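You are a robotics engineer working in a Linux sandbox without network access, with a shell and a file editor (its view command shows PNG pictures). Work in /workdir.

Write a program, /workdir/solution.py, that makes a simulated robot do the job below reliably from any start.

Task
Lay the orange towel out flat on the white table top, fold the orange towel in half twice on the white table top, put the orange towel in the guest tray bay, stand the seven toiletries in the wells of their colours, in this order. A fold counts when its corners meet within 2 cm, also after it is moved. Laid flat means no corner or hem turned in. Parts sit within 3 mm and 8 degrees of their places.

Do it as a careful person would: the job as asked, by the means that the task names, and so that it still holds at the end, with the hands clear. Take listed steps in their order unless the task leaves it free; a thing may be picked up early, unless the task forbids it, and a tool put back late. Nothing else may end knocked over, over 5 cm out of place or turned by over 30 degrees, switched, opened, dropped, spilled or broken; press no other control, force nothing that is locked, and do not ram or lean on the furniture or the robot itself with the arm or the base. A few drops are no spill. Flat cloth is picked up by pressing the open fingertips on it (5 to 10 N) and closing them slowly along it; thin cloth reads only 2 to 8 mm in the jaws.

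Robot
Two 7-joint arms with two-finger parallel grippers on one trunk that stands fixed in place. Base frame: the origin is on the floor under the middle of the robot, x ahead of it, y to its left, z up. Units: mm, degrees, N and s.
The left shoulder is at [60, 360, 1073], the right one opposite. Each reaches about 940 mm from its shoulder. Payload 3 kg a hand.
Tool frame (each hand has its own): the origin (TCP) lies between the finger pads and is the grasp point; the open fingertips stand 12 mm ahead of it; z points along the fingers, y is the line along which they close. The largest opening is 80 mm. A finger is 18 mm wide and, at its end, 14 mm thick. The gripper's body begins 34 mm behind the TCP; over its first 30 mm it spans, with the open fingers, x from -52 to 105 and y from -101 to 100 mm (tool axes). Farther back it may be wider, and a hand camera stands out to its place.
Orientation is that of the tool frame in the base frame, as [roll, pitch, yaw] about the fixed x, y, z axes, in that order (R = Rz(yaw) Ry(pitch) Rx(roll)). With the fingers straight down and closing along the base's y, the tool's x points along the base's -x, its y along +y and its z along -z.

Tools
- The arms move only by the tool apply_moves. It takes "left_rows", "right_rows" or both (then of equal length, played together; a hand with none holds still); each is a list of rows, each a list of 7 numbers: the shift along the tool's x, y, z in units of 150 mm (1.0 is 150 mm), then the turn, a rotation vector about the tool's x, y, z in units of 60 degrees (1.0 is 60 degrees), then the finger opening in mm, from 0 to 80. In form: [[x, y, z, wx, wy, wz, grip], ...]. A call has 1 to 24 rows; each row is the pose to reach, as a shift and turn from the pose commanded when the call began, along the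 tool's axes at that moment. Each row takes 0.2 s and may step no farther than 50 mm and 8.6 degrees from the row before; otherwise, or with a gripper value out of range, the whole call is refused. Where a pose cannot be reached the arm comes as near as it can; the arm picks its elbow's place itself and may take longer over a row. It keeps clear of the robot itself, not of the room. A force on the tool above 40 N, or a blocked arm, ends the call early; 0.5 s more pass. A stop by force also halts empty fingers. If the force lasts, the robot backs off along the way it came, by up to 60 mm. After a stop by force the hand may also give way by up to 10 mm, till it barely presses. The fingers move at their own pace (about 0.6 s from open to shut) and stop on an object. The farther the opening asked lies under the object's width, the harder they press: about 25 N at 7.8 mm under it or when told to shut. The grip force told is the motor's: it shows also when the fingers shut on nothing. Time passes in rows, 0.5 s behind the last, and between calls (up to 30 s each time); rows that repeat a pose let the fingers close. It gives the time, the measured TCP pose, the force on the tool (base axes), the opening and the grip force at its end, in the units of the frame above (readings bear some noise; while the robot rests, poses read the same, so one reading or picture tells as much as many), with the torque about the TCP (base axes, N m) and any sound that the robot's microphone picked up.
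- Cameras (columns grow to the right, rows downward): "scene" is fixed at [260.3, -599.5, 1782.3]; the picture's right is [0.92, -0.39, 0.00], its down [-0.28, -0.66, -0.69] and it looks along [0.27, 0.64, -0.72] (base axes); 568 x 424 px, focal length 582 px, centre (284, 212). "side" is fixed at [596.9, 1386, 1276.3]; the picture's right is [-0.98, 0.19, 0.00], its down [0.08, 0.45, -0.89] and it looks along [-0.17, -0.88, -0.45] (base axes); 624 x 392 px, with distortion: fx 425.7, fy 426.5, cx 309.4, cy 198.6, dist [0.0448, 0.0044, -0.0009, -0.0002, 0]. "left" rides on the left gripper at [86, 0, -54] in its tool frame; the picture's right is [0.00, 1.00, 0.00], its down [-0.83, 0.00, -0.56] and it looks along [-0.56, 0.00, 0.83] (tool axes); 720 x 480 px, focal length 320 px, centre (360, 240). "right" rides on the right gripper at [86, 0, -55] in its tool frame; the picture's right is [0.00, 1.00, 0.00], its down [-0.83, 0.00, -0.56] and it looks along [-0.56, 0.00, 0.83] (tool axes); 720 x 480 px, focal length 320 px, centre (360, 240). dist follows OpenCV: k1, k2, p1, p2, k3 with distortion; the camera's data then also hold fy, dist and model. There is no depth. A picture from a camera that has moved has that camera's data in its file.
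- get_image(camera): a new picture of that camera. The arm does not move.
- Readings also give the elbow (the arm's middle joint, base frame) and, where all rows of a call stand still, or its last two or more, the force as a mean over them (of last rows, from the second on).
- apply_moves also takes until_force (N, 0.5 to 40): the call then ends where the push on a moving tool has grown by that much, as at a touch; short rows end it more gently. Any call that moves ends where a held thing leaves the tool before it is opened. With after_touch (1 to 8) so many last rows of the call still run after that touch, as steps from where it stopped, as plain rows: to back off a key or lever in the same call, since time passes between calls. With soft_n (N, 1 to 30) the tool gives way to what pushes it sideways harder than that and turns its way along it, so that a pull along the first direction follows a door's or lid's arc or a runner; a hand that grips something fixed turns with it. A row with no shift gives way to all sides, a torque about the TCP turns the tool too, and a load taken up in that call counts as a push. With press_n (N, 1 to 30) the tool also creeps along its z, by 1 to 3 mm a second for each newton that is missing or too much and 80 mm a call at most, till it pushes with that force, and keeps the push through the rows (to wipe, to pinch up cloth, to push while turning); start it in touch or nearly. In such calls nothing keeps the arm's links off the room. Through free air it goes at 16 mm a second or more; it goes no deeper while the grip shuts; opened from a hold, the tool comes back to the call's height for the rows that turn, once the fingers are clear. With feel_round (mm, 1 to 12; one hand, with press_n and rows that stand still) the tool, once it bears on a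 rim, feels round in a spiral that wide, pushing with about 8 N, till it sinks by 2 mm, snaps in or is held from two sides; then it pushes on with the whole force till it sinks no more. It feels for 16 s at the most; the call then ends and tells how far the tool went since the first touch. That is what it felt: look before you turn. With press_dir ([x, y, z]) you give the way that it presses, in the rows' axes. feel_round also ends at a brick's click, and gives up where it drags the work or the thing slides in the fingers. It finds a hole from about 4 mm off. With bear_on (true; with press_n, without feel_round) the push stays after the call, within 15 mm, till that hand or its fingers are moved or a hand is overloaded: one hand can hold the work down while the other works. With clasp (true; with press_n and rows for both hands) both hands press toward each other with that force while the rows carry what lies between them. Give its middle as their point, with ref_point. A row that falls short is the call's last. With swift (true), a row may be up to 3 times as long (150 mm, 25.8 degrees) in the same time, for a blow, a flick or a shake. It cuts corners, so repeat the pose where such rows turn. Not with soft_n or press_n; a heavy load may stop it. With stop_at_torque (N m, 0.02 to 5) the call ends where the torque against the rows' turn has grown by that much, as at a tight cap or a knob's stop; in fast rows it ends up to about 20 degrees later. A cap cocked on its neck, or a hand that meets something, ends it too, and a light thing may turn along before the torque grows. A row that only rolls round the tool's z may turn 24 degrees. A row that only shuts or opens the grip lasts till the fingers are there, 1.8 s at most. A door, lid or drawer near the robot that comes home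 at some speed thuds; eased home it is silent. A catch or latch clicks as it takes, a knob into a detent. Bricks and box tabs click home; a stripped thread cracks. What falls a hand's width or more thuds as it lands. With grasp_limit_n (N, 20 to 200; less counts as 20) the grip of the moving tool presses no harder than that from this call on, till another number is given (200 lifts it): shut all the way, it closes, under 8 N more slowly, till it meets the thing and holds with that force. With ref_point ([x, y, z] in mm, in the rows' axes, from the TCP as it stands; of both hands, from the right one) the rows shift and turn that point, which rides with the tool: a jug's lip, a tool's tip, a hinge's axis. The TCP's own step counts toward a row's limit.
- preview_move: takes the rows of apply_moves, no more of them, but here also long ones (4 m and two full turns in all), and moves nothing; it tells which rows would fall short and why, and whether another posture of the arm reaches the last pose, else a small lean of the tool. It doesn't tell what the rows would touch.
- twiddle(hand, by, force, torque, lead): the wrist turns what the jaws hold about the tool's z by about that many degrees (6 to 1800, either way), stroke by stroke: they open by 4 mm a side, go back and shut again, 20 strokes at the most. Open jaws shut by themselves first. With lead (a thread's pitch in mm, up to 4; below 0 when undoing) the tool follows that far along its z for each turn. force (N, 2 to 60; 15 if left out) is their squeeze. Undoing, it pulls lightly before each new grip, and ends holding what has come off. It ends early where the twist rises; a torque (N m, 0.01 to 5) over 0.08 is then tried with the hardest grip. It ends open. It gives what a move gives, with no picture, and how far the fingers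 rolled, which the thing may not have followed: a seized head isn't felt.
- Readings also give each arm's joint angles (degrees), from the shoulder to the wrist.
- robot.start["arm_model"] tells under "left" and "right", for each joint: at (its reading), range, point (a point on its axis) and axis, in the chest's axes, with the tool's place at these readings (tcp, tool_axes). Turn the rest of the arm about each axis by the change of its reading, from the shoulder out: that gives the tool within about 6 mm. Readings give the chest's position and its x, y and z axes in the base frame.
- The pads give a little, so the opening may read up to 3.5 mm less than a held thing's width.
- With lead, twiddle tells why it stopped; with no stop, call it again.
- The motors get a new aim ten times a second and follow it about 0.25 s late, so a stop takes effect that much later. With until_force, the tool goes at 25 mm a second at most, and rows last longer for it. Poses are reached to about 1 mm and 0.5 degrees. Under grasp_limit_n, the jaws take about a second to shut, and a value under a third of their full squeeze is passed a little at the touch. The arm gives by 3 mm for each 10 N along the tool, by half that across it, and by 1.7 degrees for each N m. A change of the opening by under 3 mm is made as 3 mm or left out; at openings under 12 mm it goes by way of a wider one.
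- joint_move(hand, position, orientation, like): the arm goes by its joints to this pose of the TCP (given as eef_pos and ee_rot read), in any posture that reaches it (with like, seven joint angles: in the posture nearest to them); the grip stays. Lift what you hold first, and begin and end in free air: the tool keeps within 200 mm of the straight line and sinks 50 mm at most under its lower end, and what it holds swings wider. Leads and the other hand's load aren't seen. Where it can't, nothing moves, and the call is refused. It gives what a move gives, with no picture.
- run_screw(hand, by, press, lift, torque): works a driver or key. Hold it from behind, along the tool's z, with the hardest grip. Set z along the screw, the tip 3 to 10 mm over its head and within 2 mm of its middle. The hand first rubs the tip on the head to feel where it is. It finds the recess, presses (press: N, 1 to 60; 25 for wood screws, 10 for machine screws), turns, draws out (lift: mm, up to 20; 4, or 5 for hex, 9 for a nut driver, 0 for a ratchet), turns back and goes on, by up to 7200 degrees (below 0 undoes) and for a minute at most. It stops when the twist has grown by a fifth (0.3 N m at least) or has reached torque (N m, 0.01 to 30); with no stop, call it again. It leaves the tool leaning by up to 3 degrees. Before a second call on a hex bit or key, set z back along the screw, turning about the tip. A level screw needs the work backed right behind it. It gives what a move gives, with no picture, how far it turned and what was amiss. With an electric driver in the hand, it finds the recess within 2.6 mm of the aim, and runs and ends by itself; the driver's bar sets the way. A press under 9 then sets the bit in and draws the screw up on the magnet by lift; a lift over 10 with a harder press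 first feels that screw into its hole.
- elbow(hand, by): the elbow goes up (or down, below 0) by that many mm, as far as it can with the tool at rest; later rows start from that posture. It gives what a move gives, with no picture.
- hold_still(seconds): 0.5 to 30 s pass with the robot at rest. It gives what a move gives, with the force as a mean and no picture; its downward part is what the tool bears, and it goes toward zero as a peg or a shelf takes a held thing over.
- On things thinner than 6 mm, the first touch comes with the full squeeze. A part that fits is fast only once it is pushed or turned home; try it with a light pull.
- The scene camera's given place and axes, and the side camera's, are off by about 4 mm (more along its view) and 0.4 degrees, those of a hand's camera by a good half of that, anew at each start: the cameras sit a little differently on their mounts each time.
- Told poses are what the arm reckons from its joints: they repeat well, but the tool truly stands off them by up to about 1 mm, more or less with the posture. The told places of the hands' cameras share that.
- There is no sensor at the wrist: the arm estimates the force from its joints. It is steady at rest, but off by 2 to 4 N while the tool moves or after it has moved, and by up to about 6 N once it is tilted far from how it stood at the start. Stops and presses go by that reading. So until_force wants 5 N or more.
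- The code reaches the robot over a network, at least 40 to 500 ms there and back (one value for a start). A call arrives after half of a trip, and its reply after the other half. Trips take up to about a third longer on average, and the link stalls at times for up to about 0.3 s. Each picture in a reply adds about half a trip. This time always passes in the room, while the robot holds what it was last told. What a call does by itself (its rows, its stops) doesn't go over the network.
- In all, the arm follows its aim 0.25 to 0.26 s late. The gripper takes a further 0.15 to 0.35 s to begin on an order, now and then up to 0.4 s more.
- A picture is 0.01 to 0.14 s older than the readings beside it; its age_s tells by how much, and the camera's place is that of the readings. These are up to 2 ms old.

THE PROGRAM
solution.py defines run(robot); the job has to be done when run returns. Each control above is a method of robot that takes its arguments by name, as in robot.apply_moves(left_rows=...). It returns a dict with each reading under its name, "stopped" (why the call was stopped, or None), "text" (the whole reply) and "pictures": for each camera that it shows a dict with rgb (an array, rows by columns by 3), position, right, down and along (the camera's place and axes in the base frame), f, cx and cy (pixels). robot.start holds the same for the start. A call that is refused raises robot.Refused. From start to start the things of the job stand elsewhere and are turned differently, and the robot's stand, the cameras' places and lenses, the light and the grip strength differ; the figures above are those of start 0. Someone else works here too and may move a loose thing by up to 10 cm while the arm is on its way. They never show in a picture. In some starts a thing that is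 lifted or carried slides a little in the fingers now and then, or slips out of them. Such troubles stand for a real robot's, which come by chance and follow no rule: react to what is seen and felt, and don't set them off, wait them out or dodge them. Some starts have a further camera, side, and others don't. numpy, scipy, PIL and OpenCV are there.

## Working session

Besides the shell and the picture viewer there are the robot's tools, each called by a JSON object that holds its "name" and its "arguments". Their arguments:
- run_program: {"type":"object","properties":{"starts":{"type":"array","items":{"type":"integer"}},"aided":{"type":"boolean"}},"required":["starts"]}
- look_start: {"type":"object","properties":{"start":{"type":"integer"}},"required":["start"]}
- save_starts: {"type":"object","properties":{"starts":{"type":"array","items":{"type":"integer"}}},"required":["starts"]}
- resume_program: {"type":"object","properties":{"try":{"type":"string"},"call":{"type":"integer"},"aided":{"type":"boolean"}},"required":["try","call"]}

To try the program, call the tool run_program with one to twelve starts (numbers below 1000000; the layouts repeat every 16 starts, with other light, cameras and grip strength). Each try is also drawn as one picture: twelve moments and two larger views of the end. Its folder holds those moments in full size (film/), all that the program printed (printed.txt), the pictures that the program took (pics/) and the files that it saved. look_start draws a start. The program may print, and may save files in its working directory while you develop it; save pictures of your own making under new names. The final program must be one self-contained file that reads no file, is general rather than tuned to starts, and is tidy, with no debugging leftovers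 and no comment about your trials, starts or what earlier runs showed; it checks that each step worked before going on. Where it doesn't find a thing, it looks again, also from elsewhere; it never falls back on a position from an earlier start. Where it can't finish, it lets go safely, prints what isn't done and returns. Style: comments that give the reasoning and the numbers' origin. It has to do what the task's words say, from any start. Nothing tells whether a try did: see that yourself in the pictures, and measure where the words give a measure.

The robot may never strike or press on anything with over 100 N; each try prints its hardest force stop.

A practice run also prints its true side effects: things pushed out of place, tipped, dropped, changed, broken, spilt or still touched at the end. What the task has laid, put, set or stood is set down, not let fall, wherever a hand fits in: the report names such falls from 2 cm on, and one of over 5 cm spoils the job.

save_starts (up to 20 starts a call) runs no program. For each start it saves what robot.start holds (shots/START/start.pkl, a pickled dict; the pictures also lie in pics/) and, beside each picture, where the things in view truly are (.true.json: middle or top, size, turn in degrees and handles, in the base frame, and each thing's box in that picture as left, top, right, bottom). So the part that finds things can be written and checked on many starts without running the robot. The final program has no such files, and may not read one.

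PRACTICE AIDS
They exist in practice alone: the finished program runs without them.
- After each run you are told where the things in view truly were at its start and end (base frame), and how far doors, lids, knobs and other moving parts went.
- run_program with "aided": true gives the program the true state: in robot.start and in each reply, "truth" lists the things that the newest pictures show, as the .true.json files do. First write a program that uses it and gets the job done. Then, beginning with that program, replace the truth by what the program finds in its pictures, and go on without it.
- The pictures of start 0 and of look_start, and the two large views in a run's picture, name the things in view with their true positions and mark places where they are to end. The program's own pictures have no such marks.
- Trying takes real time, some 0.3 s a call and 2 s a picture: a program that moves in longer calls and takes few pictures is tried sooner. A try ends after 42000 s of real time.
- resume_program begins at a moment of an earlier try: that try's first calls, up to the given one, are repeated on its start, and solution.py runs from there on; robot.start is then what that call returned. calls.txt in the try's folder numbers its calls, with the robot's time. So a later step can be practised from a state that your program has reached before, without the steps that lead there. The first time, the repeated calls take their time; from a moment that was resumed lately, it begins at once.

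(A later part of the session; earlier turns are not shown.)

{"name": "run_program", "arguments": {"starts": [54,58,55,50,57,62,59,60], "aided": true}}

```text
start 54: the program ran to its end; ended at 258 s after 97 calls; force stops 0; side effects: none; picture: runs/042_start54/film.png
truly, at the start (base frame, mm): orange towel middle [567.0, 154.0, 758.0], its own corners [[503.0, 118.0, 743.0], [579.0, 35.0, 743.0], [664.0, 288.0, 744.0], [428.0, 244.0, 744.0]], 32% lying open; white table top top [665.0, -60.0, 740.0], turned -90.0 degrees; guest tray bay top [540.0, -318.0, 746.0], turned -90.0 degrees; green shampoo miniature middle [929.0, -421.0, 782.0], turned -34.0 degrees; yellow conditioner miniature middle [826.0, -351.0, 782.0], turned 142.0 degrees; blue shower gel miniature middle [820.0, -219.0, 777.0], turned -80.0 degrees; pink body lotion miniature middle [745.0, -366.0, 777.0], turned 168.0 degrees; purple bath foam miniature middle [738.0, -484.0, 785.0], turned -38.0 degrees; white hand wash miniature middle [706.0, -134.0, 779.0], turned -15.0 degrees; red face cream pot middle [831.0, -423.0, 765.0], turned 140.0 degrees; bamboo guest tray middle [540.0, -350.0, 753.0], turned -90.0 degrees; hand towel middle [932.0, -106.0, 965.0], its own corners [[937.0, -246.0, 828.0], [944.0, 34.0, 835.0], [924.0, 26.0, 853.0], [924.0, -244.0, 859.0]], 8% lying open
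truly, at the end (base frame, mm): orange towel middle [541.0, -318.0, 762.0], its own corners [[646.0, -262.0, 750.0], [660.0, -259.0, 759.0], [657.0, -264.0, 778.0], [656.0, -263.0, 789.0]], 24% lying open; white table top top [665.0, -60.0, 740.0], turned -90.0 degrees; guest tray bay top [540.0, -318.0, 746.0], turned -90.0 degrees; green shampoo miniature middle [929.0, -421.0, 782.0], turned -34.0 degrees; yellow conditioner miniature middle [826.0, -351.0, 782.0], turned 142.0 degrees; blue shower gel miniature middle [820.0, -219.0, 777.0], turned -80.0 degrees; pink body lotion miniature middle [745.0, -366.0, 777.0], turned 168.0 degrees; purple bath foam miniature middle [738.0, -484.0, 785.0], turned -38.0 degrees; white hand wash miniature middle [706.0, -134.0, 779.0], turned -15.0 degrees; red face cream pot middle [831.0, -423.0, 765.0], turned 140.0 degrees; bamboo guest tray middle [540.0, -350.0, 753.0], turned -90.0 degrees; folded pyjama top middle [587.0, 693.0, 771.0], turned -89.0 degrees; folded pyjama top middle [590.0, 697.0, 750.0], turned -91.0 degrees; hand towel middle [932.0, -106.0, 965.0], its own corners [[937.0, -246.0, 828.0], [944.0, 34.0, 835.0], [924.0, 26.0, 853.0], [924.0, -244.0, 859.0]], 8% lying open
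flat 49 143 0.98; fold1 65 180 [5, 9]; fold2 81 218 17; bay 97 258 14;

start 58: the program ran to its end; ended at 299 s after 114 calls; force stops 0; side effects: none; picture: runs/042_start58/film.png
truly, at the start (base frame, mm): orange towel middle [689.0, 71.0, 762.0], its own corners [[625.0, 48.0, 743.0], [682.0, -41.0, 744.0], [805.0, 195.0, 744.0], [581.0, 98.0, 763.0]], 27% lying open; white table top top [715.0, -60.0, 740.0], turned -90.0 degrees; guest tray bay top [590.0, -318.0, 746.0], turned -90.0 degrees; green shampoo miniature middle [793.0, -366.0, 782.0], turned -135.0 degrees; yellow conditioner miniature middle [883.0, -309.0, 782.0], turned 124.0 degrees; blue shower gel miniature middle [889.0, -125.0, 777.0], turned 74.0 degrees; pink body lotion miniature middle [838.0, -205.0, 777.0], turned -99.0 degrees; purple bath foam miniature middle [856.0, -439.0, 785.0], turned -33.0 degrees; white hand wash miniature middle [716.0, -174.0, 779.0], turned -153.0 degrees; red face cream pot middle [788.0, -57.0, 765.0], turned 176.0 degrees; bamboo guest tray middle [590.0, -350.0, 753.0], turned -90.0 degrees
truly, at the end (base frame, mm): orange towel middle [578.0, -316.0, 765.0], its own corners [[709.0, -251.0, 749.0], [506.0, -327.0, 759.0], [709.0, -258.0, 770.0], [713.0, -263.0, 756.0]], 25% lying open; white table top top [715.0, -60.0, 740.0], turned -90.0 degrees; guest tray bay top [590.0, -318.0, 746.0], turned -90.0 degrees; green shampoo miniature middle [793.0, -366.0, 782.0], turned -135.0 degrees; yellow conditioner miniature middle [883.0, -309.0, 782.0], turned 124.0 degrees; blue shower gel miniature middle [889.0, -125.0, 777.0], turned 74.0 degrees; pink body lotion miniature middle [838.0, -205.0, 777.0],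 turned -99.0 degrees; purple bath foam miniature middle [856.0, -439.0, 785.0], turned -33.0 degrees; white hand wash miniature middle [716.0, -174.0, 779.0], turned -153.0 degrees; red face cream pot middle [788.0, -57.0, 765.0], turned 176.0 degrees; bamboo guest tray middle [590.0, -350.0, 753.0], turned -90.0 degrees; folded pyjama top middle [637.0, 693.0, 771.0], turned -89.0 degrees; hand towel middle [982.0, -105.0, 965.0], its own corners [[987.0, -246.0, 828.0], [994.0, 35.0, 835.0], [974.0, 27.0, 853.0], [974.0, -244.0, 859.0]], 8% lying open; folded pyjama top middle [640.0, 698.0, 750.0], turned -91.0 degrees
flat 65 185 0.98; fold1 81 219 [6, 10]; fold2 98 259 14; bay 114 298 217;

start 55: the program ran to its end; ended at 302 s after 117 calls; force stops 1, the hardest at 40 N; side effects: none; picture: runs/042_start55/film.png
truly, at the start (base frame, mm): orange towel middle [614.0, 132.0, 762.0], its own corners [[567.0, 91.0, 743.0], [654.0, 28.0, 746.0], [674.0, 274.0, 744.0], [499.0, 113.0, 747.0]], 25% lying open; white table top top [665.0, 40.0, 740.0], turned -90.0 degrees; guest tray bay top [540.0, -218.0, 746.0], turned -90.0 degrees; green shampoo miniature middle [776.0, -479.0, 782.0], turned 21.0 degrees; yellow conditioner miniature middle [830.0, -80.0, 782.0], turned -157.0 degrees; blue shower gel miniature middle [708.0, -464.0, 777.0], turned -96.0 degrees; pink body lotion miniature middle [887.0, -230.0, 777.0], turned -93.0 degrees; purple bath foam miniature middle [627.0, -34.0, 785.0], turned -129.0 degrees; white hand wash miniature middle [833.0, -169.0, 779.0], turned 66.0 degrees; red face cream pot middle [844.0, -293.0, 765.0], turned 17.0 degrees; bamboo guest tray middle [540.0, -250.0, 753.0], turned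 -90.0 degrees; hand towel middle [932.0, -5.0, 965.0], its own corners [[937.0, -146.0, 828.0], [944.0, 135.0, 835.0], [924.0, 127.0, 853.0], [924.0, -144.0, 859.0]], 8% lying open
truly, at the end (base frame, mm): orange towel middle [540.0, -211.0, 759.0], its own corners [[660.0, -157.0, 755.0], [660.0, -155.0, 749.0], [663.0, -161.0, 782.0], [665.0, -165.0, 762.0]], 26% lying open; white table top top [665.0, 40.0, 740.0], turned -90.0 degrees; guest tray bay top [540.0, -218.0, 746.0], turned -90.0 degrees; green shampoo miniature middle [776.0, -479.0, 782.0], turned 21.0 degrees; yellow conditioner miniature middle [830.0, -80.0, 782.0], turned -157.0 degrees; blue shower gel miniature middle [708.0, -464.0, 777.0], turned -96.0 degrees; pink body lotion miniature middle [887.0, -230.0, 777.0], turned -93.0 degrees; purple bath foam miniature middle [627.0, -34.0, 785.0], turned -129.0 degrees; white hand wash miniature middle [833.0, -169.0, 779.0], turned 66.0 degrees; red face cream pot middle [844.0, -293.0, 765.0], turned 17.0 degrees; bamboo guest tray middle [540.0, -250.0, 753.0], turned -90.0 degrees; folded pyjama top middle [587.0, 793.0, 771.0], turned -89.0 degrees; folded pyjama top middle [590.0, 798.0, 750.0], turned -91.0 degrees; hand towel middle [932.0, -5.0, 965.0], its own corners [[937.0, -146.0, 828.0], [944.0, 135.0, 835.0], [924.0, 127.0, 853.0], [924.0, -144.0, 859.0]], 8% lying open
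flat 70 187 1.0; fold1 86 224 [5, 14]; fold2 102 264 7; bay 117 302 11;

start 50: the program ran to its end; ended at 284 s after 115 calls; force stops 0; side effects: none; picture: runs/042_start50/film.png
truly, at the start (base frame, mm): orange towel middle [484.0, 142.0, 763.0], its own corners [[437.0, 98.0, 743.0], [525.0, 34.0, 745.0], [534.0, 290.0, 744.0], [413.0, 103.0, 769.0]], 25% lying open; white table top top [565.0, 40.0, 740.0], turned -90.0 degrees; guest tray bay top [440.0, -218.0, 746.0], turned -90.0 degrees; green shampoo miniature middle [712.0, 6.0, 782.0], turned -133.0 degrees; yellow conditioner miniature middle [801.0, -186.0, 782.0], turned 49.0 degrees; blue shower gel miniature middle [690.0, -220.0, 777.0], turned 156.0 degrees; pink body lotion miniature middle [605.0, -490.0, 777.0], turned 99.0 degrees; purple bath foam miniature middle [830.0, -397.0, 785.0], turned -3.0 degrees; white hand wash miniature middle [547.0, -37.0, 779.0], turned -98.0 degrees; red face cream pot middle [719.0, -88.0, 765.0], turned -110.0 degrees; hand towel middle [832.0, -6.0, 965.0], its own corners [[837.0, -146.0, 828.0], [844.0, 135.0, 835.0], [824.0, 127.0, 853.0], [824.0, -144.0, 859.0]], 8% lying open; bamboo guest tray middle [440.0, -250.0, 753.0], turned -90.0 degrees
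truly, at the end (base frame, mm): orange towel middle [442.0, -215.0, 759.0], its own corners [[557.0, -149.0, 754.0], [555.0, -146.0, 749.0], [561.0, -156.0, 772.0], [565.0, -156.0, 758.0]], 26% lying open; white table top top [565.0, 40.0, 740.0], turned -90.0 degrees; guest tray bay top [440.0, -218.0, 746.0], turned -90.0 degrees; green shampoo miniature middle [712.0, 6.0, 782.0], turned -133.0 degrees; yellow conditioner miniature middle [801.0, -186.0, 782.0], turned 49.0 degrees; blue shower gel miniature middle [690.0, -220.0, 777.0], turned 156.0 degrees; pink body lotion miniature middle [605.0, -490.0, 777.0], turned 99.0 degrees; purple bath foam miniature middle [830.0, -397.0, 785.0], turned -3.0 degrees; white hand wash miniature middle [547.0, -37.0, 779.0], turned -98.0 degrees; red face cream pot middle [719.0, -88.0, 765.0], turned -110.0 degrees; bamboo guest tray middle [440.0, -250.0, 753.0], turned -90.0 degrees; folded pyjama top middle [487.0, 793.0, 771.0], turned -89.0 degrees; folded pyjama top middle [490.0, 798.0, 750.0], turned -91.0 degrees; hand towel middle [832.0, -6.0, 965.0], its own corners [[837.0, -146.0, 828.0], [844.0, 135.0, 835.0], [824.0, 127.0, 853.0], [824.0, -144.0, 859.0]], 8% lying open
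flat 64 170 1.0; fold1 84 213 [8, 13]; fold2 100 248 13; bay 115 284 14;

start 57: the program ran to its end; ended at 293 s after 111 calls; force stops 0; side effects: none; picture: runs/042_start57/film.png
truly, at the start (base frame, mm): orange towel middle [511.0, 182.0, 760.0], its own corners [[444.0, 150.0, 743.0], [528.0, 68.0, 743.0], [594.0, 318.0, 744.0], [397.0, 205.0, 769.0]], 28% lying open; white table top top [615.0, -10.0, 740.0], turned -90.0 degrees; guest tray bay top [490.0, -268.0, 746.0], turned -90.0 degrees; green shampoo miniature middle [718.0, -147.0, 782.0], turned 12.0 degrees; yellow conditioner miniature middle [623.0, -101.0, 782.0], turned 28.0 degrees; blue shower gel miniature middle [706.0, -87.0, 777.0], turned 73.0 degrees; pink body lotion miniature middle [783.0, -281.0, 777.0], turned -7.0 degrees; purple bath foam miniature middle [753.0, -488.0, 785.0], turned 145.0 degrees; white hand wash miniature middle [695.0, -252.0, 779.0], turned -70.0 degrees; red face cream pot middle [791.0, -223.0, 765.0], turned 129.0 degrees; bamboo guest tray middle [490.0, -300.0, 753.0], turned -90.0 degrees; hand towel middle [882.0, -56.0, 965.0], its own corners [[887.0, -196.0, 828.0], [894.0, 85.0, 835.0], [874.0, 77.0, 853.0], [874.0, -194.0, 859.0]], 8% lying open
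truly, at the end (base frame, mm): orange towel middle [494.0, -261.0, 759.0], its own corners [[606.0, -198.0, 755.0], [605.0, -193.0, 749.0], [613.0, -206.0, 771.0], [615.0, -206.0, 757.0]], 25% lying open; white table top top [615.0, -10.0, 740.0], turned -90.0 degrees; guest tray bay top [490.0, -268.0, 746.0], turned -90.0 degrees; green shampoo miniature middle [718.0, -147.0, 782.0], turned 12.0 degrees; yellow conditioner miniature middle [623.0, -101.0, 782.0], turned 28.0 degrees; blue shower gel miniature middle [706.0, -87.0, 777.0], turned 73.0 degrees; pink body lotion miniature middle [783.0, -281.0, 777.0], turned -7.0 degrees; purple bath foam miniature middle [753.0, -488.0, 785.0], turned 145.0 degrees; white hand wash miniature middle [695.0, -252.0, 779.0], turned -70.0 degrees; red face cream pot middle [791.0, -223.0, 765.0], turned 129.0 degrees; bamboo guest tray middle [490.0, -300.0, 753.0], turned -90.0 degrees; folded pyjama top middle [537.0, 743.0, 771.0], turned -89.0 degrees; folded pyjama top middle [540.0, 748.0, 750.0], turned -91.0 degrees; hand towel middle [882.0, -56.0, 965.0], its own corners [[887.0, -196.0, 828.0], [894.0, 85.0, 835.0], [874.0, 77.0, 853.0], [874.0, -194.0, 859.0]], 8% lying open
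flat 61 173 1.0; fold1 77 214 [8, 11]; fold2 96 256 12; bay 111 293 16;

start 62: the program ran to its end; ended at 291 s after 121 calls; force stops 0; side effects: none; picture: runs/042_start62/film.png
truly, at the start (base frame, mm): orange towel middle [461.0, 125.0, 762.0], its own corners [[398.0, 102.0, 743.0], [449.0, 6.0, 746.0], [574.0, 245.0, 744.0], [373.0, 146.0, 753.0]], 26% lying open; white table top top [565.0, -10.0, 740.0], turned -90.0 degrees; guest tray bay top [440.0, -268.0, 746.0], turned -90.0 degrees; green shampoo miniature middle [760.0, -65.0, 782.0], turned 88.0 degrees; yellow conditioner miniature middle [741.0, -126.0, 782.0], turned 91.0 degrees; blue shower gel miniature middle [643.0, -217.0, 777.0], turned 144.0 degrees; pink body lotion miniature middle [821.0, -288.0, 777.0], turned 35.0 degrees; purple bath foam miniature middle [754.0, -478.0, 785.0], turned 65.0 degrees; white hand wash miniature middle [697.0, -398.0, 779.0], turned -58.0 degrees; red face cream pot middle [679.0, -484.0, 765.0], turned 37.0 degrees; hand towel middle [832.0, -56.0, 965.0], its own corners [[837.0, -196.0, 828.0], [844.0, 85.0, 835.0], [824.0, 77.0, 853.0], [824.0, -194.0, 859.0]], 8% lying open
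truly, at the end (base frame, mm): orange towel middle [440.0, -262.0, 762.0], its own corners [[550.0, -200.0, 763.0], [547.0, -204.0, 749.0], [558.0, -213.0, 787.0], [562.0, -213.0, 765.0]], 25% lying open; white table top top [565.0, -10.0, 740.0], turned -90.0 degrees; guest tray bay top [440.0, -268.0, 746.0], turned -90.0 degrees; green shampoo miniature middle [760.0, -65.0, 782.0], turned 88.0 degrees; yellow conditioner miniature middle [741.0, -126.0, 782.0], turned 91.0 degrees; blue shower gel miniature middle [646.0, -215.0, 777.0], turned 148.0 degrees; pink body lotion miniature middle [821.0, -288.0, 777.0], turned 35.0 degrees; purple bath foam miniature middle [754.0, -478.0, 785.0], turned 65.0 degrees; white hand wash miniature middle [697.0, -398.0, 779.0], turned -58.0 degrees; red face cream pot middle [679.0, -484.0, 765.0], turned 37.0 degrees; bamboo guest tray middle [440.0, -300.0, 753.0], turned -90.0 degrees; folded pyjama top middle [487.0, 743.0, 771.0], turned -89.0 degrees; folded pyjama top middle [490.0, 748.0, 750.0], turned -91.0 degrees; hand towel middle [832.0, -56.0, 965.0], its own corners [[837.0, -196.0, 828.0], [844.0, 85.0, 835.0], [824.0, 77.0, 853.0], [824.0, -194.0, 859.0]], 8% lying open
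flat 70 184 0.99; fold1 89 221 [8, 11]; fold2 105 254 13; bay 121 291 18;

start 59: the program ran to its end; ended at 170 s after 64 calls; force stops 0; side effects: gt towel is still touched; picture: runs/042_start59/film.png
truly, at the start (base frame, mm): orange towel middle [479.0, 156.0, 759.0], its own corners [[443.0, 102.0, 743.0], [538.0, 50.0, 747.0], [512.0, 309.0, 744.0], [312.0, 180.0, 744.0]], 33% lying open; white table top top [615.0, -60.0, 740.0], turned -90.0 degrees; guest tray bay top [490.0, -318.0, 746.0], turned -90.0 degrees; green shampoo miniature middle [599.0, -561.0, 782.0], turned 118.0 degrees; yellow conditioner miniature middle [744.0, -356.0, 782.0], turned 34.0 degrees; blue shower gel miniature middle [877.0, -425.0, 777.0], turned 70.0 degrees; pink body lotion miniature middle [846.0, -256.0, 777.0], turned -168.0 degrees; purple bath foam miniature middle [680.0, -150.0, 785.0], turned -50.0 degrees; white hand wash miniature middle [732.0, 16.0, 779.0], turned -22.0 degrees; red face cream pot middle [699.0, -80.0, 765.0], turned 75.0 degrees; hand towel middle [882.0, -106.0, 965.0], its own corners [[887.0, -246.0, 828.0], [894.0, 34.0, 835.0], [874.0, 26.0, 853.0], [874.0, -244.0, 859.0]], 8% lying open; bamboo guest tray middle [490.0, -350.0, 753.0], turned -90.0 degrees
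truly, at the end (base frame, mm): orange towel middle [479.0, 262.0, 743.0], its own corners [[344.0, 23.0, 743.0], [638.0, 28.0, 743.0], [614.0, 503.0, 743.0], [325.0, 497.0, 743.0]], 99% lying open; white table top top [615.0, -60.0, 740.0], turned -90.0 degrees; guest tray bay top [490.0, -318.0, 746.0], turned -90.0 degrees; green shampoo miniature middle [599.0, -561.0, 782.0], turned 118.0 degrees; yellow conditioner miniature middle [744.0, -356.0, 782.0], turned 34.0 degrees; blue shower gel miniature middle [877.0, -425.0, 777.0], turned 70.0 degrees; pink body lotion miniature middle [846.0, -256.0, 777.0], turned -168.0 degrees; purple bath foam miniature middle [680.0, -150.0, 785.0], turned -50.0 degrees; white hand wash miniature middle [795.0, 63.0, 779.0], turned -22.0 degrees; red face cream pot middle [699.0, -80.0, 765.0], turned 75.0 degrees; folded pyjama top middle [537.0, 693.0, 771.0], turned -89.0 degrees; folded pyjama top middle [540.0, 697.0, 750.0], turned -91.0 degrees; bamboo guest tray middle [490.0, -350.0, 753.0], turned -90.0 degrees
flat 58 156 0.98; fail 64 170 564; FAIL Trouble('the fingers missed the towel')

start 60: the program ran to its end; ended at 433 s after 149 calls; force stops 0; side effects: none; picture: runs/042_start60/film.png
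truly, at the start (base frame, mm): orange towel middle [539.0, 74.0, 762.0], its own corners [[493.0, 35.0, 743.0], [581.0, -29.0, 745.0], [590.0, 216.0, 744.0], [442.0, 21.0, 763.0]], 25% lying open; white table top top [665.0, -60.0, 740.0], turned -90.0 degrees; guest tray bay top [540.0, -318.0, 746.0], turned -90.0 degrees; green shampoo miniature middle [673.0, -573.0, 782.0], turned 14.0 degrees; yellow conditioner miniature middle [757.0, -154.0, 782.0], turned 55.0 degrees; blue shower gel miniature middle [686.0, -147.0, 777.0], turned -107.0 degrees; pink body lotion miniature middle [743.0, -497.0, 777.0], turned 142.0 degrees; purple bath foam miniature middle [905.0, -315.0, 785.0], turned 106.0 degrees; white hand wash miniature middle [944.0, -400.0, 779.0], turned -50.0 degrees; red face cream pot middle [790.0, -253.0, 765.0], turned -125.0 degrees; hand towel middle [932.0, -106.0, 965.0], its own corners [[937.0, -246.0, 828.0], [944.0, 34.0, 835.0], [924.0, 26.0, 853.0], [924.0, -244.0, 859.0]], 8% lying open
truly, at the end (base frame, mm): orange towel middle [539.0, -310.0, 759.0], its own corners [[655.0, -252.0, 755.0], [658.0, -249.0, 749.0], [664.0, -262.0, 777.0], [664.0, -264.0, 758.0]], 26% lying open; white table top top [665.0, -60.0, 740.0], turned -90.0 degrees; guest tray bay top [540.0, -318.0, 746.0], turned -90.0 degrees; green shampoo miniature middle [673.0, -573.0, 782.0], turned 14.0 degrees; yellow conditioner miniature middle [757.0, -154.0, 782.0], turned 55.0 degrees; blue shower gel miniature middle [686.0, -147.0, 777.0], turned -107.0 degrees; pink body lotion miniature middle [743.0, -497.0, 777.0], turned 142.0 degrees; purple bath foam miniature middle [905.0, -315.0, 785.0], turned 106.0 degrees; white hand wash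 miniature middle [944.0, -400.0, 779.0], turned -50.0 degrees; red face cream pot middle [790.0, -253.0, 765.0], turned -125.0 degrees; bamboo guest tray middle [540.0, -350.0, 753.0], turned -90.0 degrees; folded pyjama top middle [587.0, 693.0, 771.0], turned -89.0 degrees; folded pyjama top middle [590.0, 697.0, 750.0], turned -91.0 degrees; hand towel middle [932.0, -106.0, 965.0], its own corners [[937.0, -246.0, 828.0], [944.0, 34.0, 835.0], [924.0, 26.0, 853.0], [924.0, -244.0, 859.0]], 8% lying open
flat 102 316 0.99; fold1 118 359 [10, 14]; fold2 134 396 12; bay 149 432 16;
```

```bash
cd /workdir && ls p/ && wc -l p/*.py && cat build.sh && python3 st.py 042
```

```text
a_arms.py
b_see.py
c_room.py
d_outline.py
e_bottles.py
f_towel.py
t_bottles.py
t_carry.py
t_dev.py
t_flat.py
t_fold2.py
t_lying.py
t_probe.py
t_survey.py
t_towel.py
   293 p/a_arms.py
   385 p/b_see.py
   195 p/c_room.py
    61 p/d_outline.py
   384 p/e_bottles.py
   431 p/f_towel.py
     8 p/t_bottles.py
    22 p/t_carry.py
    39 p/t_dev.py
    10 p/t_flat.py
    15 p/t_fold2.py
     8 p/t_lying.py
    16 p/t_probe.py
    19 p/t_survey.py
    18 p/t_towel.py
  1904 total
#!/bin/bash
cd /workdir; cat p/a_arms.py p/b_see.py p/c_room.py p/d_outline.py p/e_bottles.py p/f_*.py p/t_dev.py $1 > solution.py; python3 -m pyflakes solution.py 2>/dev/null; python3 -c "import ast;ast.parse(open('solution.py').read())"
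042/50 flat@64 f1@84 R(-6 +5) L(+4 -12) | fold2@100 (-2 -5)(-5 -4)(-10 -8) =13 | bay@115 (-3 +2)(-10 +10)(-10 +6) =14 
042/54 flat@49 f1@65 R(+2 +5) L(-5 -7) | fold2@81 (+3 -4)(+0 -11)(+3 -17) =17 | bay@97 (+3 +14)(-2 +11)(-1 +10) =14 
042/55 flat@70 f1@86 R(-5 +2) L(-1 -14) | fold2@102 (-3 -1)(-5 +0)(-2 -6) =7 | bay@117 (-2 +0)(-10 +5)(-6 +3) =11 1
042/57 flat@61 f1@77 R(-8 +2) L(+2 -11) | fold2@96 (-5 -3)(-9 +0)(-8 -9) =12 | bay@111 (-5 +1)(-13 +10)(-13 +8) =16 
042/58 flat@65 f1@81 R(-5 +3) L(+0 -10) | fold2@98 (-3 -3)(-10 -4)(-10 -10) =14 | bay@114 (+76 +203)(+64 +207)(+69 +203) =217 
042/59 flat@58   the fingers missed the towel
042/60 flat@102 f1@118 R(-9 +4) L(-2 -14) | fold2@134 (-5 -5)(-12 -1)(-9 -8) =12 | bay@149 (-3 -3)(-15 +6)(-13 +6) =16 
042/62 flat@70 f1@89 R(-6 +5) L(+3 -11) | fold2@105 (-2 -5)(-6 -2)(-6 -12) =13 | bay@121 (+4 +3)(-9 +15)(-9 +11) =18 
```

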